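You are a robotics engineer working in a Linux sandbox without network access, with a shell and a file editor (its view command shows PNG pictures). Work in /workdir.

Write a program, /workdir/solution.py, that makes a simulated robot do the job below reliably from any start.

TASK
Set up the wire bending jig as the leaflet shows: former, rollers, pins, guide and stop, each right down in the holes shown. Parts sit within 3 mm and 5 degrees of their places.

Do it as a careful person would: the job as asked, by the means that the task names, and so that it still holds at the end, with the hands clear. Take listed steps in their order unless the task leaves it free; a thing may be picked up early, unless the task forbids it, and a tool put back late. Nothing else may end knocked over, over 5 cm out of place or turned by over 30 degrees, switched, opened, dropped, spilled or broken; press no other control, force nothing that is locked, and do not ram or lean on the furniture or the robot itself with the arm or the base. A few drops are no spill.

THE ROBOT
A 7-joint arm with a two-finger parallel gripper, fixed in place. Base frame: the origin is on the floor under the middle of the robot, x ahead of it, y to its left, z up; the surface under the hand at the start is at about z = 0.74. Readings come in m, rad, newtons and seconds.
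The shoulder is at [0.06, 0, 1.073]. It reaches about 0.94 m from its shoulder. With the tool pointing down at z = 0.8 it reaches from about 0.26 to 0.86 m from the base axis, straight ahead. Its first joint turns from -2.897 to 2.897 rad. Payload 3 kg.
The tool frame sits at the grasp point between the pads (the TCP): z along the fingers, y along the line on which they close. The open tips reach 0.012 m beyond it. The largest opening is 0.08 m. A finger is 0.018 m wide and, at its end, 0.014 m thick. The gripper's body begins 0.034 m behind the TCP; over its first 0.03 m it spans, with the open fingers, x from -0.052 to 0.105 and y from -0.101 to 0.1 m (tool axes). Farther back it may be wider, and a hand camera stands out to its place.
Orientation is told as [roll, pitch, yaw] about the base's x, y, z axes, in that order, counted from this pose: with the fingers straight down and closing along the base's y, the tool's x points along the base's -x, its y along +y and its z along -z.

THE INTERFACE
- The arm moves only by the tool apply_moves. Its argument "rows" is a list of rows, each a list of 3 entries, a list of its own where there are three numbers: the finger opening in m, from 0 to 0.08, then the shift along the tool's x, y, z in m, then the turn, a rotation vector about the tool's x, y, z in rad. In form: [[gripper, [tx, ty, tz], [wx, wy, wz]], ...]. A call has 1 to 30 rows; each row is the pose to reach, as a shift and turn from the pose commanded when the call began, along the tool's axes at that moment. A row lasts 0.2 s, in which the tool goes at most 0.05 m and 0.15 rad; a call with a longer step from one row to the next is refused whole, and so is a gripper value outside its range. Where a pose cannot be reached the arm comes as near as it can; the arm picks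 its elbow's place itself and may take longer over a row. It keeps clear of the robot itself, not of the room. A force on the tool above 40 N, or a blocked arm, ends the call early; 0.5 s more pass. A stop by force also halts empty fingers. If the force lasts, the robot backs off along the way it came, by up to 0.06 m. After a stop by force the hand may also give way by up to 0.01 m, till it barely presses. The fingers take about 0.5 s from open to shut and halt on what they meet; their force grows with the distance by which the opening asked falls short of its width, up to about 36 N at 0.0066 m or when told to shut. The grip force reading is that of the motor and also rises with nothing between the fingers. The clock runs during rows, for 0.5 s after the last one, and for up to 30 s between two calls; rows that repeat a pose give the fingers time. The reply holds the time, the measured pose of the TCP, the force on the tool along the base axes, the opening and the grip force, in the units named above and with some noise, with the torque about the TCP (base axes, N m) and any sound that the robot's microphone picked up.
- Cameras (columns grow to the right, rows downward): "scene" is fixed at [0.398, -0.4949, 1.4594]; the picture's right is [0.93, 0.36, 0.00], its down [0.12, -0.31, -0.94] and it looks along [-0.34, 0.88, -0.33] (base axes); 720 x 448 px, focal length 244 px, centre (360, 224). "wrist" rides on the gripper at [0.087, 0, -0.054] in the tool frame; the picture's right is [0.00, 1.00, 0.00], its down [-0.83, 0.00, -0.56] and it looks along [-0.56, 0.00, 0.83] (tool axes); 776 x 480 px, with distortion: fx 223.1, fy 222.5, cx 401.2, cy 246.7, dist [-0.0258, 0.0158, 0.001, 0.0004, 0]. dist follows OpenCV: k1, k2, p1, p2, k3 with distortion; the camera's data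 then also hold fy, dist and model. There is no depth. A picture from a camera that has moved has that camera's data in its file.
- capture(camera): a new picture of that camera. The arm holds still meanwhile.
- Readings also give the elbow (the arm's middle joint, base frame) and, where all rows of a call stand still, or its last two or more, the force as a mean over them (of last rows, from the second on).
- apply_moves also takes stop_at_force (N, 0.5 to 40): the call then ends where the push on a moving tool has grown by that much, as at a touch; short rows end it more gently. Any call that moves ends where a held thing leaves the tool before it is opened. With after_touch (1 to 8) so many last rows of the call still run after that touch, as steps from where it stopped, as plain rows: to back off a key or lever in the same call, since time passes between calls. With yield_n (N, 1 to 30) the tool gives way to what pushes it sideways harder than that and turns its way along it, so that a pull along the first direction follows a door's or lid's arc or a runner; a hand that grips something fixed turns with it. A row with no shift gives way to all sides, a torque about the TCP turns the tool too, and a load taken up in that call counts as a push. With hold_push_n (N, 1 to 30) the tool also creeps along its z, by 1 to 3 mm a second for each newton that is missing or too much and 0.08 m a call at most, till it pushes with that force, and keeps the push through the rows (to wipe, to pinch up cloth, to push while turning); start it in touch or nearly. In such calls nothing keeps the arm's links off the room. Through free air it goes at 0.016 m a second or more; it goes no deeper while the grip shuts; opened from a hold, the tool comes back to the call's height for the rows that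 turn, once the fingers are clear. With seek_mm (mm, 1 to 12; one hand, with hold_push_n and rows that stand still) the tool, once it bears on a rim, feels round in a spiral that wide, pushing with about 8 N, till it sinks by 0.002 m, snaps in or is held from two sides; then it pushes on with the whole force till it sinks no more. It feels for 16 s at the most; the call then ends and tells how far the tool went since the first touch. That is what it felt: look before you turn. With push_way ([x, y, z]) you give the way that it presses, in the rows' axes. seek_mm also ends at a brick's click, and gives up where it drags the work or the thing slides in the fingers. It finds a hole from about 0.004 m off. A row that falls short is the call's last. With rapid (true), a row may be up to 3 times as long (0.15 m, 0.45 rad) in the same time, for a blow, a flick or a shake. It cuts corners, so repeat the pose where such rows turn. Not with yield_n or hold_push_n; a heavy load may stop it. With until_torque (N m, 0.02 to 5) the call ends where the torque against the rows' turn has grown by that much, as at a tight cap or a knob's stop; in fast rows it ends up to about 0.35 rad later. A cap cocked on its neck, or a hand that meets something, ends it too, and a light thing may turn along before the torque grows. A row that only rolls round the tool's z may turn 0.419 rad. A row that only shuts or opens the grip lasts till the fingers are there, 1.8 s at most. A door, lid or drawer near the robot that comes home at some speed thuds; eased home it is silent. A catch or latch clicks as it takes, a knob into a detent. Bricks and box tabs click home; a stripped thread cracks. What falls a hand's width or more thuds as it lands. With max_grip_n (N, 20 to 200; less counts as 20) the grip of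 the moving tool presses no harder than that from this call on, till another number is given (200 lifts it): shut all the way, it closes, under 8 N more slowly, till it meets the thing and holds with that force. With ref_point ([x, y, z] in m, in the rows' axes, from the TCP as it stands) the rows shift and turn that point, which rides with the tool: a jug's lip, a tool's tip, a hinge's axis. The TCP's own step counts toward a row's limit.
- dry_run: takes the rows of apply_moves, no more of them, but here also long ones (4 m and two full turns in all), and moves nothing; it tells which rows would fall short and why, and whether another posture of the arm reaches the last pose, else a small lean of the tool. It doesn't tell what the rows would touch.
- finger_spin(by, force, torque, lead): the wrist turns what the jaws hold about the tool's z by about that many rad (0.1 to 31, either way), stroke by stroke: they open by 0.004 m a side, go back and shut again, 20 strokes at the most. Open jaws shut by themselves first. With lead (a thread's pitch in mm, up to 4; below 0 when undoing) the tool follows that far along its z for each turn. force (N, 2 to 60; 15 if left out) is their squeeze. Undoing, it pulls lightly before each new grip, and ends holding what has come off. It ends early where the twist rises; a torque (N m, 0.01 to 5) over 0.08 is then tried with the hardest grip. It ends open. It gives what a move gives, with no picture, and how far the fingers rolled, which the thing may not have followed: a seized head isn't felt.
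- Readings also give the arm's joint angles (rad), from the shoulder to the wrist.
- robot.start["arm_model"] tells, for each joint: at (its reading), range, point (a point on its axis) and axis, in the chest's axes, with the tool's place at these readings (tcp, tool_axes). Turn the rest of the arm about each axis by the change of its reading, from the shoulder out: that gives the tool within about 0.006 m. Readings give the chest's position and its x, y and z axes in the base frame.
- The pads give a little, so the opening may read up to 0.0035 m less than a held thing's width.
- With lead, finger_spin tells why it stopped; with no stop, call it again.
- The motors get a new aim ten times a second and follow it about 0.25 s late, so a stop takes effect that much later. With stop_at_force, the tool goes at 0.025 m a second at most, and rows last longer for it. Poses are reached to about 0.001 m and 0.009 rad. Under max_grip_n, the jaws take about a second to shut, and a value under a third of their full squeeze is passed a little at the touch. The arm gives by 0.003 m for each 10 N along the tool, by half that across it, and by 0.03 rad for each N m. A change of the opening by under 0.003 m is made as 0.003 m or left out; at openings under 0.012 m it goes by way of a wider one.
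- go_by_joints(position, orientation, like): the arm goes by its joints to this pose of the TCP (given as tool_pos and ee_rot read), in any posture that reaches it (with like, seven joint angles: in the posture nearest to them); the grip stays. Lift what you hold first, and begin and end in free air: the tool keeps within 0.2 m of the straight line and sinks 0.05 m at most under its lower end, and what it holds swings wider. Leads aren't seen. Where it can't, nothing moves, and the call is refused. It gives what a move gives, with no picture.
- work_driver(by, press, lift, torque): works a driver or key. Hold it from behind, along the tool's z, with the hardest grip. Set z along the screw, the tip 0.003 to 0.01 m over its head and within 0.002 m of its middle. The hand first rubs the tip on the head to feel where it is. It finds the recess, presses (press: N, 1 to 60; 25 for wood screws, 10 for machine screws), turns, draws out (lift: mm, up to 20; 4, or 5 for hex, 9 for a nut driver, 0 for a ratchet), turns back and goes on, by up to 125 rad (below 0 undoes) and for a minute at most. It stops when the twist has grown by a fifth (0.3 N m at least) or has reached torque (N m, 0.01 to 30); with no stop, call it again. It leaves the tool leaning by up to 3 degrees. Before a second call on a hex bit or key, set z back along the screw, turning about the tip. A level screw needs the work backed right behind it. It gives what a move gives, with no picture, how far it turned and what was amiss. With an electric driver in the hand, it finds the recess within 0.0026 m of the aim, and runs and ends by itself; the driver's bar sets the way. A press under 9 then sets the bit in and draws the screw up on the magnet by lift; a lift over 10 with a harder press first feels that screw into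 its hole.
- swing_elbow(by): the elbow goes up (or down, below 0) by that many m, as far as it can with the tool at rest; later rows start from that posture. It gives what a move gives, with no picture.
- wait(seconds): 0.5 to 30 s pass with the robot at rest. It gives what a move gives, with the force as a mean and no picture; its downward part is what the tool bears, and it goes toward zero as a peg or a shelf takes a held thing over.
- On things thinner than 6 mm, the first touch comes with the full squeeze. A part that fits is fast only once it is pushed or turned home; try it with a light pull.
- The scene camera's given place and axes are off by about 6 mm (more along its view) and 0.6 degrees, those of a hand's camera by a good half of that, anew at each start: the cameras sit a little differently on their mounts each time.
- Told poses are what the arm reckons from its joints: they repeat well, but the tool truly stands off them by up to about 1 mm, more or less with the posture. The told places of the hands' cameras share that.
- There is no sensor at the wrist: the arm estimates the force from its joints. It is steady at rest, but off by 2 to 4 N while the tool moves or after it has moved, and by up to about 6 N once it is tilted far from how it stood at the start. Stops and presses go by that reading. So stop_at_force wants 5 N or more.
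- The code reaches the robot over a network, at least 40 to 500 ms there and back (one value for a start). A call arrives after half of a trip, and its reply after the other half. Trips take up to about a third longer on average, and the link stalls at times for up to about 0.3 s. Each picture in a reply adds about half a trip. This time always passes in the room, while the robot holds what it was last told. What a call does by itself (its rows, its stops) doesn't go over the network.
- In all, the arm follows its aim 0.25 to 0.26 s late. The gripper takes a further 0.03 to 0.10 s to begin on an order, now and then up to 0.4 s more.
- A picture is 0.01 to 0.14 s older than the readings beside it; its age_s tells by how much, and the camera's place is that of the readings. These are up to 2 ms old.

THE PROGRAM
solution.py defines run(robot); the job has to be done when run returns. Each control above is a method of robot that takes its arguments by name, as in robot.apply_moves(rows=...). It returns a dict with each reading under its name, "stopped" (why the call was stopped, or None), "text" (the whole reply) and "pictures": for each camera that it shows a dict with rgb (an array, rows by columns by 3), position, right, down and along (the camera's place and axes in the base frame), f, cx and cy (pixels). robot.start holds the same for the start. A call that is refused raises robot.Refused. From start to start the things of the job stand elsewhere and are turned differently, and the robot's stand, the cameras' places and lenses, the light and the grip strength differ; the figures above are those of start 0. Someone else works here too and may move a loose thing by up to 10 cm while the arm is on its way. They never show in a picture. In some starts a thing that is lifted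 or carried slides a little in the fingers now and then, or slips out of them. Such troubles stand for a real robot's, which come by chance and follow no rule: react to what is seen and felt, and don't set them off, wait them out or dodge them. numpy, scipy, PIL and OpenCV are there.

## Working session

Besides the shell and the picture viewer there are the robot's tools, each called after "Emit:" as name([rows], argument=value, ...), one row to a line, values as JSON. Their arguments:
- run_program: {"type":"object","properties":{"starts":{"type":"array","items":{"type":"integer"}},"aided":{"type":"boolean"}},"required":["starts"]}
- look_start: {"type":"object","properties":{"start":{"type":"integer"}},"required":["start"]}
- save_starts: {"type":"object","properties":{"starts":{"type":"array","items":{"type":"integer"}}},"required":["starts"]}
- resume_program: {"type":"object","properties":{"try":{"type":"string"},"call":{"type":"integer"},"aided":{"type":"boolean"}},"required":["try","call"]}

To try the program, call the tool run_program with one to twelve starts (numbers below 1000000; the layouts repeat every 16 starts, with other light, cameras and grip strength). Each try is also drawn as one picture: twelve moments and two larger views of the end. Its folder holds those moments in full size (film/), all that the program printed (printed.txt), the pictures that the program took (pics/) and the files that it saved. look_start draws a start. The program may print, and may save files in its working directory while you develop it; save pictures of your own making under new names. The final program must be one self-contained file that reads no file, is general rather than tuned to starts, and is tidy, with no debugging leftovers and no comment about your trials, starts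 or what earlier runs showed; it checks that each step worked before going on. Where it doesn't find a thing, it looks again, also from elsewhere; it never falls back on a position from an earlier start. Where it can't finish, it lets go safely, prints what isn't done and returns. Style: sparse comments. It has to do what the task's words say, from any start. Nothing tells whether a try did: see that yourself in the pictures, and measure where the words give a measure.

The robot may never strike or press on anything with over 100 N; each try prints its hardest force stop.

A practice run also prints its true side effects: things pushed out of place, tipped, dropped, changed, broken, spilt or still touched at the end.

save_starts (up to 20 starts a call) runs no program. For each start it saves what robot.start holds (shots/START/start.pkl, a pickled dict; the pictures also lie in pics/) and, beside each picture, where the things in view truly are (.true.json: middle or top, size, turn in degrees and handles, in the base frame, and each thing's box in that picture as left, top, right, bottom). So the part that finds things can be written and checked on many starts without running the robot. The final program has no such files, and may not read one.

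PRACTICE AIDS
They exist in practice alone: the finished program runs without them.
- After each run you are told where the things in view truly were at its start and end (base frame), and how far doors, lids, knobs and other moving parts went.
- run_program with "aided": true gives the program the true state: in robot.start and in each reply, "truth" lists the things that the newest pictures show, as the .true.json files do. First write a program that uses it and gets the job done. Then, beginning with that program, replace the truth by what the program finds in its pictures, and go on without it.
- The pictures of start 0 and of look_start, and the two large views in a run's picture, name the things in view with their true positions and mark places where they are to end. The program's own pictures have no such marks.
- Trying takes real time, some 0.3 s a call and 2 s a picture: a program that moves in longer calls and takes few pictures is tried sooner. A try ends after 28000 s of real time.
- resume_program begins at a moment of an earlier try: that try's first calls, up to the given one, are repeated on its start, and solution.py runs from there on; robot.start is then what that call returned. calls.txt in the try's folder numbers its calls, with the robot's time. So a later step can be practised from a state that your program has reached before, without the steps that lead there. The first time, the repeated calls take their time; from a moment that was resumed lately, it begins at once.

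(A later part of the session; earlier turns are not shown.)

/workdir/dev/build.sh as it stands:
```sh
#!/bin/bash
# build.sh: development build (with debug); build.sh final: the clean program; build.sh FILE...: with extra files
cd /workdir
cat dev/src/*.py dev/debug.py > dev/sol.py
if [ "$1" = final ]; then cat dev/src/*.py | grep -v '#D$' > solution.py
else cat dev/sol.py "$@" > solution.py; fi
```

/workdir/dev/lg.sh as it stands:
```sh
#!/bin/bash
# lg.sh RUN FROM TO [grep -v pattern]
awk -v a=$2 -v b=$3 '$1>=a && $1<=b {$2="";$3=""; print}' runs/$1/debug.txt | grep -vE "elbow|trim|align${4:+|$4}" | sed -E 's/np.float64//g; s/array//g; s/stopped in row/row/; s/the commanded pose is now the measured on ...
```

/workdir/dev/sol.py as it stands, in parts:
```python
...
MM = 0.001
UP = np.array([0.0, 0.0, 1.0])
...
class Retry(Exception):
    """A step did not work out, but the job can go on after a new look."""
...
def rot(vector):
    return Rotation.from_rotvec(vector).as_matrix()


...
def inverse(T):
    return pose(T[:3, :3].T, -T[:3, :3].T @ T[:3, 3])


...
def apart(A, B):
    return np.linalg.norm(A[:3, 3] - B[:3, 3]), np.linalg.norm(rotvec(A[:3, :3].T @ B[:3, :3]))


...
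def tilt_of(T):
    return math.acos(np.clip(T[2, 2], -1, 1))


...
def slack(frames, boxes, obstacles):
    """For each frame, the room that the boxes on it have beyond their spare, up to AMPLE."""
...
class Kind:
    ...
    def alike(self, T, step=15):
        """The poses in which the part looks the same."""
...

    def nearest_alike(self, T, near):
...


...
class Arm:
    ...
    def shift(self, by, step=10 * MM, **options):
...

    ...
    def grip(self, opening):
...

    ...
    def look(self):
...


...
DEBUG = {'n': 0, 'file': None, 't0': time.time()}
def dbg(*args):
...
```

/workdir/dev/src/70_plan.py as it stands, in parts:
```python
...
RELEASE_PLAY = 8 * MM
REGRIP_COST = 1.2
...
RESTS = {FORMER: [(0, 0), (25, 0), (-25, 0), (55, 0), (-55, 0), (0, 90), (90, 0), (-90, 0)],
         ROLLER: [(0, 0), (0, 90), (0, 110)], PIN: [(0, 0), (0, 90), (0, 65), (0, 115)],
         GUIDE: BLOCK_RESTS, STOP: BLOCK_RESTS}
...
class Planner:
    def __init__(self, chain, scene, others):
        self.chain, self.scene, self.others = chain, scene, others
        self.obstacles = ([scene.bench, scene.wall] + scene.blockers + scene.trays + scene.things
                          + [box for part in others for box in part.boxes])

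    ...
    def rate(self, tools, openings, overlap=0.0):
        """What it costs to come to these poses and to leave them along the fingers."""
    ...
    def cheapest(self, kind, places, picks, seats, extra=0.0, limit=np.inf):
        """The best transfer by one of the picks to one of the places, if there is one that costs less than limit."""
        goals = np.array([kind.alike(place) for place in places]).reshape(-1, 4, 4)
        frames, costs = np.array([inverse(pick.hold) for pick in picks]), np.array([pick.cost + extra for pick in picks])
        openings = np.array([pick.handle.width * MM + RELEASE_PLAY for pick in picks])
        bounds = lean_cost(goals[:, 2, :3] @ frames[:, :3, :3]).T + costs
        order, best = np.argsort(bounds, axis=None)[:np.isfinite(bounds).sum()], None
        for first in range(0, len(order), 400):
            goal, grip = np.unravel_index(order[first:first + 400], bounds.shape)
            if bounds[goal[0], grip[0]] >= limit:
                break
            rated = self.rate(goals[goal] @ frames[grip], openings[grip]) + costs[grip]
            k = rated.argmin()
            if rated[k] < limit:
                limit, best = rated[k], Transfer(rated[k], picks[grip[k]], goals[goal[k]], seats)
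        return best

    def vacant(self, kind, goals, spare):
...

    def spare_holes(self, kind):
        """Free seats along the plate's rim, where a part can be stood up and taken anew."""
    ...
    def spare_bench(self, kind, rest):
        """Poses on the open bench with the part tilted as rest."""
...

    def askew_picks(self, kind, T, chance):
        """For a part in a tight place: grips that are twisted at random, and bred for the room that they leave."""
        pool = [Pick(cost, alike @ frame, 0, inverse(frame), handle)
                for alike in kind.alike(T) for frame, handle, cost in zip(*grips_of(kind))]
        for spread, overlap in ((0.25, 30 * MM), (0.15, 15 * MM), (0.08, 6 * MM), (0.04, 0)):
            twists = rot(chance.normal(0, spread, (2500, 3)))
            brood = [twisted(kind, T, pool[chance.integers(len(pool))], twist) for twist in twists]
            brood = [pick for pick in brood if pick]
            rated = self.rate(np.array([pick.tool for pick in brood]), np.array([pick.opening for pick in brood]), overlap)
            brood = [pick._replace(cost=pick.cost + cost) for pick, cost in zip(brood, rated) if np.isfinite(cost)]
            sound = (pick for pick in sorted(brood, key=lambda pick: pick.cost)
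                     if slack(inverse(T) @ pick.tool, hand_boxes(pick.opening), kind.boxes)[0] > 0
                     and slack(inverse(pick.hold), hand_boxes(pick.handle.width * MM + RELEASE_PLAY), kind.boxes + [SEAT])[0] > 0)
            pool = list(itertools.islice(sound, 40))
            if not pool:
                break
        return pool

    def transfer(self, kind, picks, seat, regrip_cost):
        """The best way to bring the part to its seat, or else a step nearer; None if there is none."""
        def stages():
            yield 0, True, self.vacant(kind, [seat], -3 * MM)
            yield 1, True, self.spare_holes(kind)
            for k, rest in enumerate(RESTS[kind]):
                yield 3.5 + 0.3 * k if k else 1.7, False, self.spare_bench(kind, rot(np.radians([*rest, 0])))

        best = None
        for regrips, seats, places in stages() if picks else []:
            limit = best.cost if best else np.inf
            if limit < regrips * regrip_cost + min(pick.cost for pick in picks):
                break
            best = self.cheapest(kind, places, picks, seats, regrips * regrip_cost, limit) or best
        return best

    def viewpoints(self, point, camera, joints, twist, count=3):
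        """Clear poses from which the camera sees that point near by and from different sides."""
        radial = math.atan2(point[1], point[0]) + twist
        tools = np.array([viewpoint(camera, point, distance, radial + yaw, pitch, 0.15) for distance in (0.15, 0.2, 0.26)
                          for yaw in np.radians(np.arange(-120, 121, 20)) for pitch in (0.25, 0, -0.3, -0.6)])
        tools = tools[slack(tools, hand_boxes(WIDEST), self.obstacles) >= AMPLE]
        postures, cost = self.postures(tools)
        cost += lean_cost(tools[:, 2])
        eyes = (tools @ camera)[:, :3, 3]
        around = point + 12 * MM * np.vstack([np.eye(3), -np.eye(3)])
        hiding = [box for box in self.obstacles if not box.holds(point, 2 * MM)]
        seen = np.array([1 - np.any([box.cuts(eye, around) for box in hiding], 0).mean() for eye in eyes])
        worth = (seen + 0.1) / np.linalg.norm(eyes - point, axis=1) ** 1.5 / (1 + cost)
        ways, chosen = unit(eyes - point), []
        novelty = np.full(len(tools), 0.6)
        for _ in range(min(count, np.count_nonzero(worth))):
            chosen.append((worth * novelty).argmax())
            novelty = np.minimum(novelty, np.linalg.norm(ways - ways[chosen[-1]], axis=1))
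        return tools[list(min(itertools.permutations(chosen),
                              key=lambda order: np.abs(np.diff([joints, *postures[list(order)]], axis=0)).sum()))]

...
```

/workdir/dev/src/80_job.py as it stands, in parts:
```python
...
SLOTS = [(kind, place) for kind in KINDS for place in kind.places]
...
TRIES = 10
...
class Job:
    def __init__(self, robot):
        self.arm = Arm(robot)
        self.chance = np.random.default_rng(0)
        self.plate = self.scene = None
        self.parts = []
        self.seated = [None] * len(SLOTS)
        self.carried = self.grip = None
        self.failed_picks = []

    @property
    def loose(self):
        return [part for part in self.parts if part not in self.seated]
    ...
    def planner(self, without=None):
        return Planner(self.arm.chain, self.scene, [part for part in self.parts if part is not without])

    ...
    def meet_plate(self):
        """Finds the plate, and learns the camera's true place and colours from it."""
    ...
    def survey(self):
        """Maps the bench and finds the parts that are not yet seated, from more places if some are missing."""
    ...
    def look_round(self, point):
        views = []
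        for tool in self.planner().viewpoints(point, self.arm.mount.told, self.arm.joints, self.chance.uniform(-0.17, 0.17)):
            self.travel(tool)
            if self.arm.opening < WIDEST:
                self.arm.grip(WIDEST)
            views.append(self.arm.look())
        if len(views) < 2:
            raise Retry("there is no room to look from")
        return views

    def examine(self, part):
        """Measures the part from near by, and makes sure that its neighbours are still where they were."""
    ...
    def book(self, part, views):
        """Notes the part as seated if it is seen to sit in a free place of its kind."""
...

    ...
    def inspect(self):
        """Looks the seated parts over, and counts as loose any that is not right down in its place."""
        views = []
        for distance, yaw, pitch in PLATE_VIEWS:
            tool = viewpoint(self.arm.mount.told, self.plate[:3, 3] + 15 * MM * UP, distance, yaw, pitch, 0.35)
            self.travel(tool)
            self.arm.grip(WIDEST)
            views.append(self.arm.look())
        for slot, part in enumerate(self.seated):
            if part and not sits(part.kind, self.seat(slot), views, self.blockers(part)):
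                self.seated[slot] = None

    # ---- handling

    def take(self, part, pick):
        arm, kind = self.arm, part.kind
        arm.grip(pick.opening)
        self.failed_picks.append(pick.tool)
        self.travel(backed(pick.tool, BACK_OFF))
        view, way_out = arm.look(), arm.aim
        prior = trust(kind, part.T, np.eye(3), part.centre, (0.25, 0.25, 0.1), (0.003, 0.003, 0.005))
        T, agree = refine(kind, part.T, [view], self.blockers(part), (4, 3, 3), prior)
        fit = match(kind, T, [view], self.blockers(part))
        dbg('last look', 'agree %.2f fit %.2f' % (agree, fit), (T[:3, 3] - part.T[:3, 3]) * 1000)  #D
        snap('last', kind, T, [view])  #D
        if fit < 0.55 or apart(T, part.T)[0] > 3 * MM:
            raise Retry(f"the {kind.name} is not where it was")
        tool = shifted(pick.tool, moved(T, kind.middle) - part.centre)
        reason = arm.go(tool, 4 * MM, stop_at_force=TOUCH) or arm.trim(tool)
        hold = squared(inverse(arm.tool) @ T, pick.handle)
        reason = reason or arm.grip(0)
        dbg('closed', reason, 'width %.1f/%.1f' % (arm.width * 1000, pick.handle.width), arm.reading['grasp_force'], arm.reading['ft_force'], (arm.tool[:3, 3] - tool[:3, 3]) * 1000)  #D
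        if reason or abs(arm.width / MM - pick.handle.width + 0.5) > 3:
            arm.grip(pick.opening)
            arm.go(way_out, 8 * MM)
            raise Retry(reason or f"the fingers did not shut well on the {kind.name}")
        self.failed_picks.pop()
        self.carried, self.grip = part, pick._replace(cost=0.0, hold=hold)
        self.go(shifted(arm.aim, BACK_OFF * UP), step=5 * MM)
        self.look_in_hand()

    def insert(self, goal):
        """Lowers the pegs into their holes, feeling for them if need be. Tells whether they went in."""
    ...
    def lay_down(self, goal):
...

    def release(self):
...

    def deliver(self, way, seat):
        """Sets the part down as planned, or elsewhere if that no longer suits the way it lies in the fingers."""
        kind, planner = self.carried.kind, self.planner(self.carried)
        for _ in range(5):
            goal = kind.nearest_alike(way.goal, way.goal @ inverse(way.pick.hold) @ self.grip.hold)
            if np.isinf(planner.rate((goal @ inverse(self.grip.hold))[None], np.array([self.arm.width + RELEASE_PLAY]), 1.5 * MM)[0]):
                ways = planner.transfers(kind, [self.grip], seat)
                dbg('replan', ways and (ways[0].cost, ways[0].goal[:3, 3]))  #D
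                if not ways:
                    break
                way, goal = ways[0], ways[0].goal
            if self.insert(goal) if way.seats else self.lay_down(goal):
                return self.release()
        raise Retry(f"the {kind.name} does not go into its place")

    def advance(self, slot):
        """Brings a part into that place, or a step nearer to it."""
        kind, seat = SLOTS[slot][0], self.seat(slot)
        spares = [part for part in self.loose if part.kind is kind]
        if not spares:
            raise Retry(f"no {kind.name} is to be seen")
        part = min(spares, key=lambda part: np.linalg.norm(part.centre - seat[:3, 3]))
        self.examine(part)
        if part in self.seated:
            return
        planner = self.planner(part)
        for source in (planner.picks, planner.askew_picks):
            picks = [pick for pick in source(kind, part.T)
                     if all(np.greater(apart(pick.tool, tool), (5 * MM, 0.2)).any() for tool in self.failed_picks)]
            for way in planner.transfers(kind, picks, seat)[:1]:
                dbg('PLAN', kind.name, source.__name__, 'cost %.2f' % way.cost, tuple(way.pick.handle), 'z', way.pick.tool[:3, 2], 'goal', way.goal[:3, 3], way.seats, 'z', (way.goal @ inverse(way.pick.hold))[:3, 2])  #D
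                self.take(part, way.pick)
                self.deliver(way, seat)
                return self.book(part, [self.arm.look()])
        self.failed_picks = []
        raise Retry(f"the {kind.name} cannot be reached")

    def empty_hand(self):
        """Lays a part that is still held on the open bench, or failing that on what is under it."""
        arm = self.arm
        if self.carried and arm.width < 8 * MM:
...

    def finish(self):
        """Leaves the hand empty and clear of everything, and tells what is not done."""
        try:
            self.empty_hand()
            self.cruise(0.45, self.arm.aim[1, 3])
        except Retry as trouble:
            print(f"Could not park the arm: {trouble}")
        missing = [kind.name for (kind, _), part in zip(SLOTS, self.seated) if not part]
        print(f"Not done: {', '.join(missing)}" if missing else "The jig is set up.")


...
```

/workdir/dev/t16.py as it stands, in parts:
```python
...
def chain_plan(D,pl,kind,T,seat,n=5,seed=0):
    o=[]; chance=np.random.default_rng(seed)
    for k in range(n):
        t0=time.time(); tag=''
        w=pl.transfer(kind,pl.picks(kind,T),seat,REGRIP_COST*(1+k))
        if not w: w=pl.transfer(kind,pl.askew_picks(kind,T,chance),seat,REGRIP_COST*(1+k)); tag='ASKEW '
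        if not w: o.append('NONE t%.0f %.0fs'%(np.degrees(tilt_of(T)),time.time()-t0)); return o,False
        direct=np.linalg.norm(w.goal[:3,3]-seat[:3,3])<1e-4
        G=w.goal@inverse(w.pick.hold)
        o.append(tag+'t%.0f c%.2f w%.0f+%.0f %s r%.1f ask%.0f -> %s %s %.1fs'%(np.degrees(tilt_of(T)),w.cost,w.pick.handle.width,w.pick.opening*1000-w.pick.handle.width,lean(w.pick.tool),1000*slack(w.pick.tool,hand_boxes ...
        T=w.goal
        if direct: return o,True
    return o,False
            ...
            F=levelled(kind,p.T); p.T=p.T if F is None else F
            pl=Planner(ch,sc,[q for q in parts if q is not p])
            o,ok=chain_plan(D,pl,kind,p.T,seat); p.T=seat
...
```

```bash
cd /workdir && python - <<'EOF'
p='dev/src/70_plan.py'; s=open(p).read()
old=s[s.index("    def transfer("):s.index("    def viewpoints(")]
new='''    def stages(self, kind, seat):
        """Where a part may be left, the best first: further grips, whether in holes, and the places."""
        if seat is not None:
            yield 0, True, self.vacant(kind, [seat], -3 * MM)
            yield 1, True, self.spare_holes(kind)
        for k, rest in enumerate(RESTS[kind]):
            yield 3.5 + 0.3 * k if k else 1.7, False, self.spare_bench(kind, rot(np.radians([*rest, 0])))

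    def transfer(self, kind, picks, seat, regrip_cost=REGRIP_COST):
        """The best way to the seat, or to a place from which the part can be brought nearer to it; else None."""
        best, better = None, []
        for regrips, seats, places in self.stages(kind, seat):
            limit, left = best.cost if best else np.inf, places
            if regrips * regrip_cost + min([pick.cost for pick in picks] + [np.inf]) >= limit:
                break
            for _ in range(6):
                way = self.cheapest(kind, left, picks, seats, regrips * regrip_cost, limit)
                onward = self.picks(kind, way.goal) if way and better else []
                if not way or not better or any(self.cheapest(kind, aims, onward, True) for aims in better):
                    best = way or best
                    break
                left = [place for place in left if max(apart(kind.nearest_alike(place, way.goal), way.goal)) > MM]
            better.append(places)
        return best

'''
s=s.replace(old,new)
s=s.replace('''        goals = np.array([kind.alike(place) for place in places]).reshape(-1, 4, 4)
        frames, costs = np.array([inverse(pick.hold) for pick in picks]), np.array''','''        if not (len(places) and picks):
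            return None
        goals = np.array([kind.alike(place) for place in places]).reshape(-1, 4, 4)
        frames, costs = np.array([inverse(pick.hold) for pick in picks]), np.array''')
open(p,'w').write(s)

p='dev/src/80_job.py'; s=open(p).read()
old=s[s.index("    def deliver("):s.index("    def finish(")]
new='''    def deliver(self, way, seat):
        """Sets the part down as planned, or elsewhere if that no longer suits the way it lies in the fingers."""
        kind, planner = self.carried.kind, self.planner(self.carried)
        for _ in range(3):
            goal = kind.nearest_alike(way.goal, way.goal @ inverse(way.pick.hold) @ self.grip.hold)
            tool, opening = goal @ inverse(self.grip.hold), self.arm.width + RELEASE_PLAY
            if np.isinf(planner.rate(tool[None], np.array([opening]), 2.5 * MM)[0]):
                way = planner.transfer(kind, [self.grip], seat)
                dbg('replan', way and (way.cost, way.goal[:3, 3]))  #D
                if not way:
                    break
                goal = way.goal
            if self.insert(goal) if way.seats else self.lay_down(goal):
                return self.release()
        raise Retry(f"the {kind.name} does not go into its place")

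    def advance(self, slot, tries):
        """Brings a part into that place or a step nearer to it, or clears away one that lies there."""
        kind, seat = SLOTS[slot][0], self.seat(slot)
        spares = [part for part in self.loose if part.kind is kind]
        if not spares:
            raise Retry(f"no {kind.name} is to be seen")
        part = min(spares, key=lambda part: np.linalg.norm(part.centre - seat[:3, 3]))
        for other in self.loose:
            if other is not part and slack(seat, kind.boxes, other.boxes)[0] < -3 * MM:
                part, kind, seat = other, other.kind, None
                break
        self.examine(part)
        if part in self.seated:
            return
        planner = self.planner(part)
        for source in (planner.picks, planner.askew_picks, planner.askew_picks):
            picks = [pick for pick in source(kind, part.T)
                     if all(np.greater(apart(pick.tool, tool), (5 * MM, 0.2)).any() for tool in self.failed_picks)]
            way = planner.transfer(kind, picks, seat, tries * REGRIP_COST)
            if way:
                dbg('PLAN', kind.name, source.__name__, 'cost %.2f' % way.cost, tuple(way.pick.handle), 'z', way.pick.tool[:3, 2], 'goal', way.goal[:3, 3], 'tilt %.0f' % np.degrees(tilt_of(way.goal)), way.seats, 'z', (way.goal @ inverse(way.pick.hold))[:3, 2])  #D
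                self.take(part, way.pick)
                self.deliver(way, seat)
                return self.book(part, [self.arm.look()])
        self.failed_picks = []
        raise Retry(f"the {kind.name} cannot be reached")

    def empty_hand(self):
        """Leaves a part that is still held on the open bench, or failing that on what is under it."""
        arm = self.arm
        if self.carried and arm.width < 8 * MM:
            self.carried = None
            arm.shift(30 * MM * UP)
        if self.carried:
            way = self.planner(self.carried).transfer(self.carried.kind, [self.grip], None)
            try:
                if not way:
                    raise Retry("there is no room on the bench")
                self.lay_down(way.goal)
            except Retry:
                arm.shift((self.scene.level - arm.aim[2, 3]) * UP, 2.5 * MM, stop_at_force=6)
            self.release()

    def work(self):
        tries, fresh = [0] * len(SLOTS), False
        for _ in range(TRIES * len(SLOTS)):
            todo = [slot for slot in range(len(SLOTS)) if not self.seated[slot] and tries[slot] < TRIES]
            if self.inspected and not todo:
                break
            if self.arm.reading['t'] > DEBUG.get('limit', 1900): return  #D
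            try:
                self.empty_hand()
                if self.plate is None:
                    self.meet_plate()
                if not fresh:
                    self.survey()
                fresh = True
                if todo:
                    tries[todo[0]] += 1
                    self.advance(todo[0], tries[todo[0]])
                else:
                    self.inspect()
            except Retry as trouble:
                print(f"Looking again: {str(trouble)[:70]}")
                dbg('RETRY', trouble)  #D
                fresh = False

'''
s=s.replace(old,new)
s=s.replace("        self.failed_picks = []\n\n    @property","        self.failed_picks = []\n        self.inspected = False\n\n    @property")
s=s.replace('''                self.seated[slot] = None
''','''                self.seated[slot] = None
        self.inspected = True
''')
s=s.replace('''        self.failed_picks.append(pick.tool)
''','''        self.failed_picks.append(pick.tool)
        self.inspected = False
''')
s=s.replace("return Planner(self.arm.chain, self.scene, [part for part in self.parts if part is not without])","return Planner(self.arm.chain, self.scene, [part for part in self.parts if part is not without], self.chance)")
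open(p,'w').write(s)
p='dev/src/70_plan.py'; s=open(p).read()
s=s.replace('''    def __init__(self, chain, scene, others):
        self.chain, self.scene, self.others = chain, scene, others''','''    def __init__(self, chain, scene, others, chance):
        self.chain, self.scene, self.others, self.chance = chain, scene, others, chance''')
s=s.replace("def askew_picks(self, kind, T, chance):","def askew_picks(self, kind, T):").replace("rot(chance.normal","rot(self.chance.normal").replace("pool[chance.integers","pool[self.chance.integers")
s=s.replace("def viewpoints(self, point, camera, joints, twist, count=3):","def viewpoints(self, point, camera, joints, count=3):").replace("radial = math.atan2(point[1], point[0]) + twist","radial = math.atan2(point[1], point[0]) + self.chance.uniform(-0.17, 0.17)")
open(p,'w').write(s)
p='dev/src/80_job.py'; s=open(p).read()
s=s.replace(", self.arm.joints, self.chance.uniform(-0.17, 0.17)):",", self.arm.joints):")
open(p,'w').write(s)
EOF
sed -i 's/pl.askew_picks(kind,T,chance)/pl.askew_picks(kind,T)/; s/if q is not p\])$/if q is not p],np.random.default_rng(0))/' dev/t16.py
sed -i 's/if q is not p\])$/if q is not p],np.random.default_rng(0))/' dev/t24.py
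bash dev/build.sh; export OMP_NUM_THREADS=1; python dev/t16.py 17 21 25
```

```text
== 17
   roller t70 c4.85 w31+12 10(+178,cam-0.2) r6.8 ask0 -> bench[ 0.47 -0.24] t90 10(-30,cam+0.2) 1.3s | t90 c1.60 w16+12 20(-30,cam-0.3) r2.3 ask0 -> seat 70(-150,cam+0.9) 0.6s
   stop t0 c1.97 w19+12 15(+177,cam-0.3) r12.0 ask0 -> hole[ 50. -38.] 15(+180,cam-0.3) 1.9s | t0 c0.33 w43+12  0(-180,cam+0.0) r4.3 ask0 -> seat  0(-180,cam+0.0) 0.3s
== 21
   roller t111 c5.26 w31+12  1(-91,cam-0.0) r8.5 ask0 -> bench[0.47 0.26] t90 20(+30,cam+0.3) 2.2s | t90 c3.91 w16+12 20(-150,cam-0.3) r2.3 ask0 -> hole[  0. -50.] 70(-150,cam+0.9) 3.1s | t0 c0.11 w16+12  0(-0,cam+0.0) r12.0 ask0 -> seat  0(-180,cam+0.0) 1.6s
== 25
   stop t90 c3.76 w43+12 30(+157,cam-0.5) r0.9 ask0 -> bench[0.46 0.3 ] t0 60(+30,cam+0.9) 1.3s | t0 c0.17 w43+12  0(-180,cam+0.0) r12.0 ask0 -> seat  0(-180,cam+0.0) 0.4s
```

Emit:
run_program(starts=[32,33,34,35,37,40,41,42,43,46])

```text
start 32: the program ran to its end; ended at 679 s after 363 calls; force stops 0; side effects: none; picture: runs/017_start32/film.png
truly, at the start (base frame, m): bow former middle [0.839, 0.437, 0.764], turned 88.0 degrees; brass roller middle [0.773, 0.263, 0.755], turned 94.0 degrees; brass roller middle [0.688, 0.345, 0.762], turned -140.0 degrees; bending pin middle [0.465, 0.355, 0.764], turned 145.0 degrees; bending pin middle [0.578, 0.336, 0.764], turned -151.0 degrees; wire guide middle [0.61, 0.405, 0.765], turned -90.0 degrees; stop block middle [0.356, 0.355, 0.761], turned 134.0 degrees; feeder cone middle [0.545, -0.235, 0.757], turned -90.0 degrees; mesh tube middle [0.655, -0.235, 0.795], turned -90.0 degrees
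truly, at the end (base frame, m): bow former middle [0.625, 0.029, 0.77], turned -90.0 degrees; brass roller middle [0.675, -0.013, 0.77], turned 162.0 degrees; brass roller middle [0.575, -0.013, 0.77], turned 137.0 degrees; bending pin middle [0.6, -0.063, 0.77], turned 106.0 degrees; bending pin middle [0.65, -0.063, 0.77], turned 170.0 degrees; wire guide middle [0.662, -0.113, 0.767], turned -180.0 degrees; stop block middle [0.588, -0.138, 0.767], turned 0.0 degrees; feeder cone middle [0.545, -0.235, 0.757], turned -90.0 degrees; mesh tube middle [0.655, -0.235, 0.795], turned -90.0 degrees
Looking again: the former is not in the fingers as it should be
The jig is set up.

start 33: the program ran to its end; ended at 1924 s after 1341 calls; force stops 0; side effects: none; picture: runs/017_start33/film.png
truly, at the start (base frame, m): bow former middle [0.735, 0.21, 0.768], turned -90.0 degrees; brass roller middle [0.817, 0.115, 0.758], turned 151.0 degrees; brass roller middle [0.712, -0.005, 0.755], turned 178.0 degrees; bending pin middle [0.523, 0.143, 0.764], turned 67.0 degrees; bending pin middle [0.531, 0.031, 0.764], turned -11.0 degrees; wire guide middle [0.691, 0.146, 0.758], turned 3.0 degrees; stop block middle [0.847, 0.28, 0.761], turned 177.0 degrees; feeder cone middle [0.595, -0.435, 0.757], turned -90.0 degrees
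truly, at the end (base frame, m): bow former middle [0.675, -0.171, 0.77], turned -89.0 degrees; brass roller middle [0.625, -0.213, 0.77], turned -159.0 degrees; brass roller middle [0.725, -0.213, 0.77], turned 172.0 degrees; bending pin middle [0.65, -0.263, 0.77], turned 20.0 degrees; bending pin middle [0.7, -0.263, 0.77], turned -41.0 degrees; wire guide middle [0.713, -0.313, 0.767], turned -180.0 degrees; stop block middle [0.638, -0.338, 0.767], turned 0.0 degrees; feeder cone middle [0.595, -0.435, 0.757], turned -90.0 degrees; mesh tube middle [0.705, -0.435, 0.795], turned -90.0 degrees
Looking again: too few of the plate's holes are in view
Looking again: the arm fell short
Looking again: the arm fell short
Looking again: the arm fell short
Looking again: the arm fell short
Looking again: the arm fell short
Looking again: the arm fell short
Looking again: the arm fell short
Looking again: too few of the plate's holes are in view
Looking again: the arm fell short
Looking again: the arm fell short
Looking again: the arm fell short
Looking again: the arm fell short
Looking again: the arm fell short
Looking again: the arm fell short
Looking again: the arm fell short
Looking again: no roller is to be seen
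Looking again: no roller is to be seen
Looking again: no roller is to be seen
Looking again: no roller is to be seen
Looking again: there is no clear way
Looking again: there is no clear way
Looking again: there is no clear way
Looking again: there is no clear way
Looking again: there is no clear way
Looking again: there is no clear way
Looking again: there is no clear way
Looking again: there is no clear way
Looking again: there is no clear way
Looking again: there is no clear way
Looking again: there is no clear way
Looking again: there is no clear way
Looking again: there is no clear way
Looking again: there is no clear way
Looking again: there is no clear way
Looking again: there is no clear way
Looking again: there is no clear way
Looking again: there is no clear way
Looking again: there is no clear way
Looking again: there is no clear way
Looking again: there is no clear way
Looking again: there is no clear way
Looking again: there is no clear way
The jig is set up.

start 34: the program ran to its end; ended at 815 s after 440 calls; force stops 1, the hardest at 40 N; side effects: none; picture: runs/017_start34/film.png
truly, at the start (base frame, m): bow former middle [0.685, 0.16, 0.768], turned -90.0 degrees; brass roller middle [0.663, -0.069, 0.755], turned 169.0 degrees; brass roller middle [0.635, 0.036, 0.768], turned -90.0 degrees; bending pin middle [0.475, 0.095, 0.764], turned -71.0 degrees; bending pin middle [0.561, -0.065, 0.764], turned 153.0 degrees; wire guide middle [0.616, 0.095, 0.761], turned 4.0 degrees; stop block middle [0.74, 0.216, 0.761], turned -168.0 degrees; feeder cone middle [0.545, -0.485, 0.757], turned -90.0 degrees; mesh tube middle [0.655, -0.485, 0.795], turned -90.0 degrees
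truly, at the end (base frame, m): bow former middle [0.625, -0.221, 0.77], turned -90.0 degrees; brass roller middle [0.675, -0.263, 0.77], turned -80.0 degrees; brass roller middle [0.575, -0.263, 0.77], turned -69.0 degrees; bending pin middle [0.6, -0.313, 0.77], turned -120.0 degrees; bending pin middle [0.65, -0.313, 0.77], turned 129.0 degrees; wire guide middle [0.663, -0.363, 0.767], turned 179.0 degrees; stop block middle [0.587, -0.388, 0.767], turned 0.0 degrees; feeder cone middle [0.545, -0.485, 0.757], turned -90.0 degrees; mesh tube middle [0.655, -0.485, 0.795], turned -90.0 degrees; bending jig leaflet middle [0.858, -0.122, 0.873], turned -89.0 degrees
Looking again: stopped in row 7: the held thing left the tool; the commanded pose is 
Looking again: stopped in row 10: the held thing left the tool; the commanded pose is
Looking again: stopped in row 1: the force on the tool passed its limit at 40 N (the 
The jig is set up.

start 35: the program ran to its end; ended at 770 s after 375 calls; force stops 0; side effects: none; picture: runs/017_start35/film.png
truly, at the start (base frame, m): bow former middle [0.685, 0.36, 0.768], turned -90.0 degrees; brass roller middle [0.777, 0.197, 0.755], turned -79.0 degrees; brass roller middle [0.599, 0.294, 0.764], turned -82.0 degrees; bending pin middle [0.621, 0.151, 0.764], turned 40.0 degrees; bending pin middle [0.674, 0.1, 0.764], turned 122.0 degrees; wire guide middle [0.61, 0.355, 0.765], turned -90.0 degrees; stop block middle [0.886, 0.332, 0.761], turned -28.0 degrees
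truly, at the end (base frame, m): bow former middle [0.625, -0.021, 0.77], turned -90.0 degrees; brass roller middle [0.575, -0.063, 0.77], turned -111.0 degrees; brass roller middle [0.675, -0.063, 0.77], turned -148.0 degrees; bending pin middle [0.6, -0.113, 0.77], turned -30.0 degrees; bending pin middle [0.65, -0.113, 0.77], turned 115.0 degrees; wire guide middle [0.663, -0.163, 0.767], turned 180.0 degrees; stop block middle [0.588, -0.188, 0.767], turned 180.0 degrees; feeder cone middle [0.545, -0.285, 0.757], turned -90.0 degrees; mesh tube middle [0.655, -0.285, 0.795], turned -90.0 degrees
Looking again: stopped in row 6: the held thing left the tool; the commanded pose is 
The jig is set up.

start 37: the program ran to its end; ended at 885 s after 438 calls; force stops 0; side effects: none; picture: runs/017_start37/film.png
truly, at the start (base frame, m): bow former middle [0.775, 0.323, 0.763], turned 139.0 degrees; brass roller middle [0.796, 0.124, 0.764], turned -157.0 degrees; brass roller middle [0.658, 0.042, 0.755], turned -11.0 degrees; bending pin middle [0.566, 0.004, 0.764], turned 85.0 degrees; bending pin middle [0.615, 0.108, 0.768], turned -90.0 degrees; wire guide middle [0.654, 0.319, 0.763], turned -77.0 degrees; stop block middle [0.493, -0.068, 0.761], turned 142.0 degrees; wing nut middle [0.445, 0.601, 0.937], turned -90.0 degrees; scrap tray middle [0.56, 0.455, 0.752], turned -90.0 degrees; door rail middle [0.445, 0.69, 0.916], turned -90.0 degrees
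truly, at the end (base frame, m): bow former middle [0.675, -0.121, 0.77], turned -90.0 degrees; brass roller middle [0.725, -0.163, 0.77], turned 173.0 degrees; brass roller middle [0.625, -0.163, 0.77], turned 162.0 degrees; bending pin middle [0.7, -0.213, 0.77], turned 71.0 degrees; bending pin middle [0.65, -0.213, 0.77], turned -114.0 degrees; wire guide middle [0.713, -0.263, 0.767], turned 180.0 degrees; stop block middle [0.638, -0.288, 0.767], turned 0.0 degrees; feeder cone middle [0.595, -0.385, 0.757], turned -90.0 degrees; mesh tube middle [0.705, -0.391, 0.795], turned -90.0 degrees
Looking again: the former does not go into its place
The jig is set up.

start 40: the program ran to its end; ended at 865 s after 429 calls; force stops 0; side effects: none; picture: runs/017_start40/film.png
truly, at the start (base frame, m): bow former middle [0.685, 0.26, 0.768], turned -90.0 degrees; brass roller middle [0.722, 0.011, 0.764], turned -130.0 degrees; brass roller middle [0.635, 0.136, 0.768], turned -90.0 degrees; bending pin middle [0.41, 0.139, 0.764], turned -114.0 degrees; bending pin middle [0.581, 0.052, 0.764], turned -175.0 degrees; wire guide middle [0.61, 0.255, 0.765], turned -90.0 degrees; stop block middle [0.876, 0.225, 0.761], turned 31.0 degrees; wing nut middle [0.395, 0.601, 0.937], turned -90.0 degrees; door rail middle [0.395, 0.69, 0.916], turned -90.0 degrees; scrap tray middle [0.51, 0.455, 0.752], turned -90.0 degrees; rusty mesh middle [0.395, 0.69, 0.84], turned -90.0 degrees; hutch door frame middle [0.386, 0.69, 0.841], turned -90.0 degrees; wing nut middle [0.395, 0.779, 0.937], turned -90.0 degrees
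truly, at the end (base frame, m): bow former middle [0.625, -0.121, 0.77], turned -90.0 degrees; brass roller middle [0.675, -0.163, 0.77], turned -145.0 degrees; brass roller middle [0.575, -0.163, 0.77], turned -82.0 degrees; bending pin middle [0.6, -0.213, 0.77], turned -149.0 degrees; bending pin middle [0.65, -0.213, 0.77], turned 111.0 degrees; wire guide middle [0.663, -0.263, 0.767], turned 180.0 degrees; stop block middle [0.588, -0.288, 0.767], turned -180.0 degrees; feeder cone middle [0.545, -0.385, 0.757], turned -90.0 degrees; mesh tube middle [0.655, -0.385, 0.795], turned -90.0 degrees
Looking again: stopped in row 4: the held thing left the tool; the commanded pose is 
Looking again: stopped in row 4: the held thing left the tool; the commanded pose is 
Looking again: the fingers did not shut well on the stop
The jig is set up.

start 41: the program ran to its end; ended at 859 s after 483 calls; force stops 0; side effects: none; picture: runs/017_start41/film.png
truly, at the start (base frame, m): bow former middle [0.735, 0.31, 0.768], turned -90.0 degrees; brass roller middle [0.701, 0.074, 0.764], turned -113.0 degrees; brass roller middle [0.645, 0.245, 0.763], turned -172.0 degrees; bending pin middle [0.573, 0.241, 0.764], turned -6.0 degrees; bending pin middle [0.501, -0.02, 0.764], turned 101.0 degrees; wire guide middle [0.66, 0.305, 0.765], turned -90.0 degrees; stop block middle [0.533, 0.177, 0.75], turned 67.0 degrees; wing nut middle [0.445, 0.651, 0.937], turned -90.0 degrees; door rail middle [0.445, 0.74, 0.916], turned -90.0 degrees; rusty mesh middle [0.445, 0.74, 0.84], turned -90.0 degrees; scrap tray middle [0.56, 0.505, 0.752], turned -90.0 degrees; hutch door frame middle [0.436, 0.74, 0.841], turned -90.0 degrees; wing nut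 middle [0.445, 0.829, 0.937], turned -90.0 degrees
truly, at the end (base frame, m): bow former middle [0.675, -0.071, 0.77], turned -90.0 degrees; brass roller middle [0.725, -0.113, 0.77], turned -142.0 degrees; brass roller middle [0.625, -0.113, 0.77], turned 86.0 degrees; bending pin middle [0.65, -0.163, 0.77], turned -61.0 degrees; bending pin middle [0.7, -0.163, 0.77], turned 82.0 degrees; wire guide middle [0.713, -0.213, 0.767], turned 180.0 degrees; stop block middle [0.638, -0.238, 0.767], turned 0.0 degrees; feeder cone middle [0.595, -0.335, 0.757], turned -90.0 degrees; mesh tube middle [0.705, -0.335, 0.795], turned -90.0 degrees
Looking again: stopped in row 4: the held thing left the tool; the commanded pose is 
Looking again: stopped in row 12: the held thing left the tool; the commanded pose is
Looking again: stopped in row 6: the held thing left the tool; the commanded pose is 
Looking again: the stop is not where it was
The jig is set up.

start 42: the program ran to its end; ended at 1171 s after 678 calls; force stops 0; side effects: none; picture: runs/017_start42/film.png
truly, at the start (base frame, m): bow former middle [0.735, 0.41, 0.768], turned -90.0 degrees; brass roller middle [0.75, 0.286, 0.768], turned -90.0 degrees; brass roller middle [0.662, 0.196, 0.755], turned -171.0 degrees; bending pin middle [0.535, 0.383, 0.747], turned -89.0 degrees; bending pin middle [0.528, 0.24, 0.764], turned -118.0 degrees; wire guide middle [0.66, 0.405, 0.765], turned -90.0 degrees; stop block middle [0.808, 0.275, 0.761], turned 48.0 degrees; feeder cone middle [0.595, -0.235, 0.757], turned -90.0 degrees
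truly, at the end (base frame, m): bow former middle [0.675, 0.029, 0.77], turned -90.0 degrees; brass roller middle [0.625, -0.013, 0.77], turned -96.0 degrees; brass roller middle [0.725, -0.013, 0.77], turned -123.0 degrees; bending pin middle [0.65, -0.063, 0.77], turned -122.0 degrees; bending pin middle [0.7, -0.063, 0.77], turned -148.0 degrees; wire guide middle [0.713, -0.113, 0.767], turned -180.0 degrees; stop block middle [0.637, -0.138, 0.767], turned 0.0 degrees; feeder cone middle [0.595, -0.235, 0.757], turned -90.0 degrees; mesh tube middle [0.705, -0.235, 0.795], turned -90.0 degrees
Looking again: stopped in row 7: the held thing left the tool; the commanded pose is 
Looking again: stopped in row 10: the held thing left the tool; the commanded pose is
Looking again: stopped in row 7: the held thing left the tool; the commanded pose is 
Looking again: the pin is not where it was
Looking again: the pin cannot be reached
Looking again: the pin is not in the fingers as it should be
Looking again: the pin is not where it was
Looking again: stopped in row 13: the held thing left the tool; the commanded pose is
The jig is set up.

start 43: the program ran to its end; ended at 710 s after 340 calls; force stops 0; side effects: none; picture: runs/017_start43/film.png
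truly, at the start (base frame, m): bow former middle [0.747, 0.196, 0.765], turned 161.0 degrees; brass roller middle [0.74, 0.058, 0.764], turned 127.0 degrees; brass roller middle [0.596, 0.059, 0.764], turned -142.0 degrees; bending pin middle [0.565, 0.158, 0.768], turned -90.0 degrees; bending pin middle [0.47, -0.047, 0.764], turned 75.0 degrees; wire guide middle [0.636, 0.195, 0.757], turned -180.0 degrees; stop block middle [0.481, 0.107, 0.75], turned -91.0 degrees; feeder cone middle [0.545, -0.385, 0.757], turned -90.0 degrees; mesh tube middle [0.655, -0.385, 0.795], turned -90.0 degrees
truly, at the end (base frame, m): bow former middle [0.625, -0.121, 0.77], turned -90.0 degrees; brass roller middle [0.675, -0.163, 0.77], turned 101.0 degrees; brass roller middle [0.575, -0.163, 0.77], turned -126.0 degrees; bending pin middle [0.6, -0.213, 0.77], turned -117.0 degrees; bending pin middle [0.65, -0.213, 0.77], turned 60.0 degrees; wire guide middle [0.662, -0.263, 0.767], turned 0.0 degrees; stop block middle [0.588, -0.288, 0.767], turned -180.0 degrees; feeder cone middle [0.545, -0.385, 0.757], turned -90.0 degrees; mesh tube middle [0.655, -0.385, 0.795], turned -90.0 degrees
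Looking again: stopped in row 7: the held thing left the tool; the commanded pose is 
The jig is set up.

start 46: the program ran to its end; ended at 555 s after 288 calls; force stops 0; side effects: none; picture: runs/017_start46/film.png
truly, at the start (base frame, m): bow former middle [0.735, 0.36, 0.768], turned -90.0 degrees; brass roller middle [0.75, 0.236, 0.768], turned -90.0 degrees; brass roller middle [0.647, 0.153, 0.755], turned 173.0 degrees; bending pin middle [0.474, 0.189, 0.764], turned -167.0 degrees; bending pin middle [0.571, 0.101, 0.764], turned -22.0 degrees; wire guide middle [0.66, 0.355, 0.765], turned -90.0 degrees; stop block middle [0.627, 0.105, 0.761], turned -84.0 degrees; wing nut middle [0.445, 0.701, 0.937], turned -90.0 degrees; scrap tray middle [0.56, 0.555, 0.752], turned -90.0 degrees
truly, at the end (base frame, m): bow former middle [0.675, -0.021, 0.77], turned -90.0 degrees; brass roller middle [0.725, -0.063, 0.77], turned -131.0 degrees; brass roller middle [0.625, -0.063, 0.77], turned -18.0 degrees; bending pin middle [0.65, -0.113, 0.77], turned 153.0 degrees; bending pin middle [0.7, -0.113, 0.77], turned -31.0 degrees; wire guide middle [0.713, -0.163, 0.767], turned 180.0 degrees; stop block middle [0.638, -0.188, 0.767], turned 180.0 degrees; feeder cone middle [0.595, -0.285, 0.757], turned -90.0 degrees; mesh tube middle [0.705, -0.285, 0.795], turned -90.0 degrees
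The jig is set up.
```

```bash
cd /workdir; sort -k2 -n -r /tmp/mon.txt | head -3; W=200 dev/lg.sh 017_start33 0 420 'sight' | head -70
```

```text
bash: line 146: setsid: command not found
17.5 lag ((0.004392761152049743), (0.05759358852895944)) [-0.314 1.293 0.106 0.464 -0.201 1.71 -0.321] t: 17.5 tool_pos: [0.7613, -0.2291, 0.8679] ee_rot: [0.012, 0.337, 0.059] ft_force: [-1.1, 0.1, -
19.1 off ((0.004624618579663895), (0.05895148899426075)) None
19.1 RETRY too few of the plate's holes are in view
21.0 lag ((0.0878439525522389), (0.0)) [-0.309 1.236 0.091 0.456 -0.187 1.777 -0.332] t: 21.0 tool_pos: [0.7587, -0.2276, 0.9122] ee_rot: [0.013, 0.339, 0.061] ft_force: [-1.6, 0.1, -0.6] torque: [0.0
22.6 off ((0.08784520476383442), (0.0)) the arm fell short
22.6 RETRY the arm fell short
23.8 lag ((0.0685058391671834), (0.004999998799999404)) [-0.302 1.199 0.063 0.473 -0.159 1.791 -0.339] t: 23.8 tool_pos: [0.7578, -0.2273, 0.9315] ee_rot: [0.01, 0.335, 0.061] ft_force: [-0.9, 0.6, 0.
25.3 off ((0.0684077480991737), (0.004999998799999404)) the arm fell short
25.3 RETRY the arm fell short
26.4 lag ((0.055723424158965654), (0.002236067902964224)) [-0.3 1.183 0.059 0.471 -0.157 1.81 -0.34 ] t: 26.4 tool_pos: [0.7562, -0.2266, 0.9443] ee_rot: [0.011, 0.337, 0.061] ft_force: [-1.9, 0.1, -0
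28.1 off ((0.05572620568457893), (0.002236067902964224)) the arm fell short
28.1 RETRY the arm fell short
29.1 lag ((0.045424772976868026), (0.002000000000000027)) [-0.298 1.169 0.056 0.468 -0.152 1.826 -0.344] t: 29.1 tool_pos: [0.7546, -0.2266, 0.9546] ee_rot: [0.011, 0.335, 0.061] ft_force: [-2.0, -0.6
30.7 off ((0.04532162839086875), (0.002000000000000027)) the arm fell short
30.7 RETRY the arm fell short
31.8 lag ((0.03552815784698101), (0.003211120775636032)) [-0.297 1.185 0.054 0.412 -0.154 1.862 -0.349] t: 31.8 tool_pos: [0.7533, -0.2264, 0.9645] ee_rot: [0.01, 0.333, 0.063] ft_force: [-1.2, -0.3, 
33.4 off ((0.03512847847544783), (0.002000000000000063)) the arm fell short
33.4 RETRY the arm fell short
34.5 lag ((0.026134651327308744), (0.0)) [-0.295 1.155 0.049 0.442 -0.148 1.862 -0.349] t: 34.5 tool_pos: [0.7524, -0.2254, 0.9739] ee_rot: [0.011, 0.333, 0.061] ft_force: [-1.1, 0.0, -0.9] torque: [-
36.1 off ((0.026327552108010337), (0.0)) the arm fell short
36.1 RETRY the arm fell short
37.2 lag ((0.018189557443764263), (0.0)) [-0.295 1.133 0.045 0.464 -0.143 1.862 -0.349] t: 37.2 tool_pos: [0.7508, -0.2249, 0.9819] ee_rot: [0.011, 0.333, 0.061] ft_force: [-0.7, 0.4, -0.9] torque: [-
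38.8 off ((0.017978320277489794), (0.0)) the arm fell short
38.8 RETRY the arm fell short
57.6 RETRY too few of the plate's holes are in view
59.5 lag ((0.11541612028762416), (0.005145759720950157)) [-0.283 1.244 -0.005 0.508 -0.094 1.723 -0.29 ] t: 59.5 tool_pos: [0.7583, -0.2271, 0.8846] ee_rot: [-0.002, 0.349, 0.004] ft_force: [-1.6, 0.8
61.0 off ((0.11501480685953872), (0.005870587376745536)) the arm fell short
61.0 RETRY the arm fell short
62.4 lag ((0.07642545387500164), (0.002999999999999959)) [-0.276 1.208 -0.03 0.478 -0.073 1.785 -0.298] t: 62.4 tool_pos: [0.7563, -0.2268, 0.9236] ee_rot: [-0.002, 0.344, 0.004] ft_force: [-1.1, -0.1
63.9 off ((0.07652888343625563), (0.0022360679029642195)) the arm fell short
63.9 RETRY the arm fell short
65.0 lag ((0.06063373648390802), (0.0)) [-0.276 1.21 -0.033 0.433 -0.072 1.829 -0.304] t: 65.0 tool_pos: [0.7541, -0.2266, 0.9394] ee_rot: [-0.002, 0.345, 0.003] ft_force: [-2.2, -0.2, -0.6] torque: [
66.6 off ((0.05992737271064029), (0.0009999999999998753)) the arm fell short
66.6 RETRY the arm fell short
68.0 lag ((0.0496170333655691), (0.0)) [-0.267 1.162 -0.059 0.492 -0.051 1.817 -0.307] t: 68.0 tool_pos: [0.7531, -0.2262, 0.9504] ee_rot: [-0.002, 0.344, 0.003] ft_force: [-2.2, -0.6, -0.9] torque: [
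69.5 off ((0.049619552597741125), (0.001999999999999927)) the arm fell short
69.5 RETRY the arm fell short
70.9 lag ((0.036615980117975774), (0.004472135358714522)) [-0.267 1.157 -0.063 0.468 -0.049 1.841 -0.311] t: 70.9 tool_pos: [0.7521, -0.2256, 0.9634] ee_rot: [-0.004, 0.342, 0.003] ft_force: [-1.6, -0
72.5 off ((0.037118324315626124), (0.004472135358714522)) the arm fell short
72.5 RETRY the arm fell short
73.8 lag ((0.018809040379562214), (0.007071067523130049)) [-0.265 1.157 -0.073 0.424 -0.04 1.881 -0.316] t: 73.8 tool_pos: [0.75, -0.2253, 0.9813] ee_rot: [-0.005, 0.335, 0.003] ft_force: [-1.0, -0.2,
75.4 off ((0.018821795876058207), (0.005259850549141845)) the arm fell short
75.4 RETRY the arm fell short
76.5 lag ((0.011275637454263977), (0.0028284268890440365)) [-0.244 1.07 -0.12 0.564 -0.005 1.833 -0.325] t: 76.5 tool_pos: [0.7471, -0.2245, 0.9891] ee_rot: [-0.003, 0.339, 0.004] ft_force: [-0.9, 0.7
78.1 off ((0.010793516572461397), (0.002)) the arm fell short
78.1 RETRY the arm fell short
96.2 lag ((0.004979556353737358), (0.054872620136771647)) [-0.271 1.248 -0.063 0.545 -0.047 1.67 -0.353] t: 96.2 tool_pos: [0.7598, -0.2325, 0.869] ee_rot: [0.011, 0.337, 0.056] ft_force: [-1.0, 0.8, 
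97.8 off ((0.004773533354191571), (0.05743978341621976)) None
97.8 plate [674.973 -237.399 761.563] [-5.048 -0.416 2.779 6.316 -0.407 4.909]
105.5 off ((0.008839294027765014), (0.0028284268890438878)) row 13: the force on the tool
106.9 plate [674.967 -237.4 760.405] [-5.048 -1.039 3.723 6.257 -0.449 4.955]
131.9 survey [('guide', [0.69, 0.151, 0.764], 48), ('former', [0.735, 0.211, 0.765], 0), ('stop', [0.846, 0.281, 0.768], 0), ('roller', [0.712, -0.011, 0.755], 90), ('pin', [0.523, 0.143, 0.77], 0), (
158.7 survey [('guide', [0.69, 0.151, 0.764], 48), ('former', [0.735, 0.211, 0.765], 0), ('stop', [0.846, 0.281, 0.768], 0), ('roller', [0.712, -0.011, 0.756], 90), ('pin', [0.522, 0.144, 0.77], 0), (
179.4 examine former fit 0.93 (([734.405, 206.508, 758.638]), 'tilt 0.0')
179.4 PLAN former picks cost 0.02 (0, 24, 12.6, None, 21.6, 0) z [-0. 0. -1.] goal [0.675 -0.175 0.76 ] tilt 0 True z [0. 0. -1.]
188.5 last look agree 0.70 fit 0.93 [0.086 -0.538 0.027]
194.1 closed None width 21.3/21.6 24.1 [0.3, -3.0, 0.0] [0.21 0.24 -0.171]
196.7 hand score 2.52 fit 0.97 [-0.014 0.151 -0.706] [-0. 0.001 -0.017] width 21.3
206.8 hand score 2.50 fit 0.97 [-0.007 0.123 0.027] [-0. 0. -0.002] width 21.3
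212.9 off ((0.007913617596122647), (0.005277701054876835)) row 16: the force on the tool
212.9 insert former row 16: the force o [-0.242 -0.371 0.211] [1.0, 0.7, -1.9]
216.3 sits former agree 0.82 fit 0.94 [0.032 0.245 0.243] tilt 0.1
230.3 examine roller fit 0.95 (([712.168, 5.515, 755.803]), 'tilt 90.0')
230.3 PLAN roller picks cost 1.95 (0, 25, 14.4, None, 15.7, 0.1) z [0.018 0.707 -0.707] goal [0.725 -0.212 0.76 ] tilt 0 True z [0.001 -0.707 -0.707]
238.8 last look agree 0.62 fit 0.92 [0.494 0.737 0.017]
244.7 closed None width 15.3/15.7 23.8 [1.5, -2.2, 0.0] [0.333 0.287 -0.577]
247.2 hand score 2.23 fit 0.89 [-0.267 0.037 0.162] [0. -0. 0.] width 15.3
254.4 hand score 2.58 fit 0.96 [-3.107 0.022 1.22 ] [0. 0. 0.] width 15.3
259.1 off ((0.020498911352009968), (0.006203408153228088)) row 9: the force on the tool
259.1 insert roller row 9: the force on [1.251 -0.11 13.206] [-3.2, 0.7, 0.1]
```

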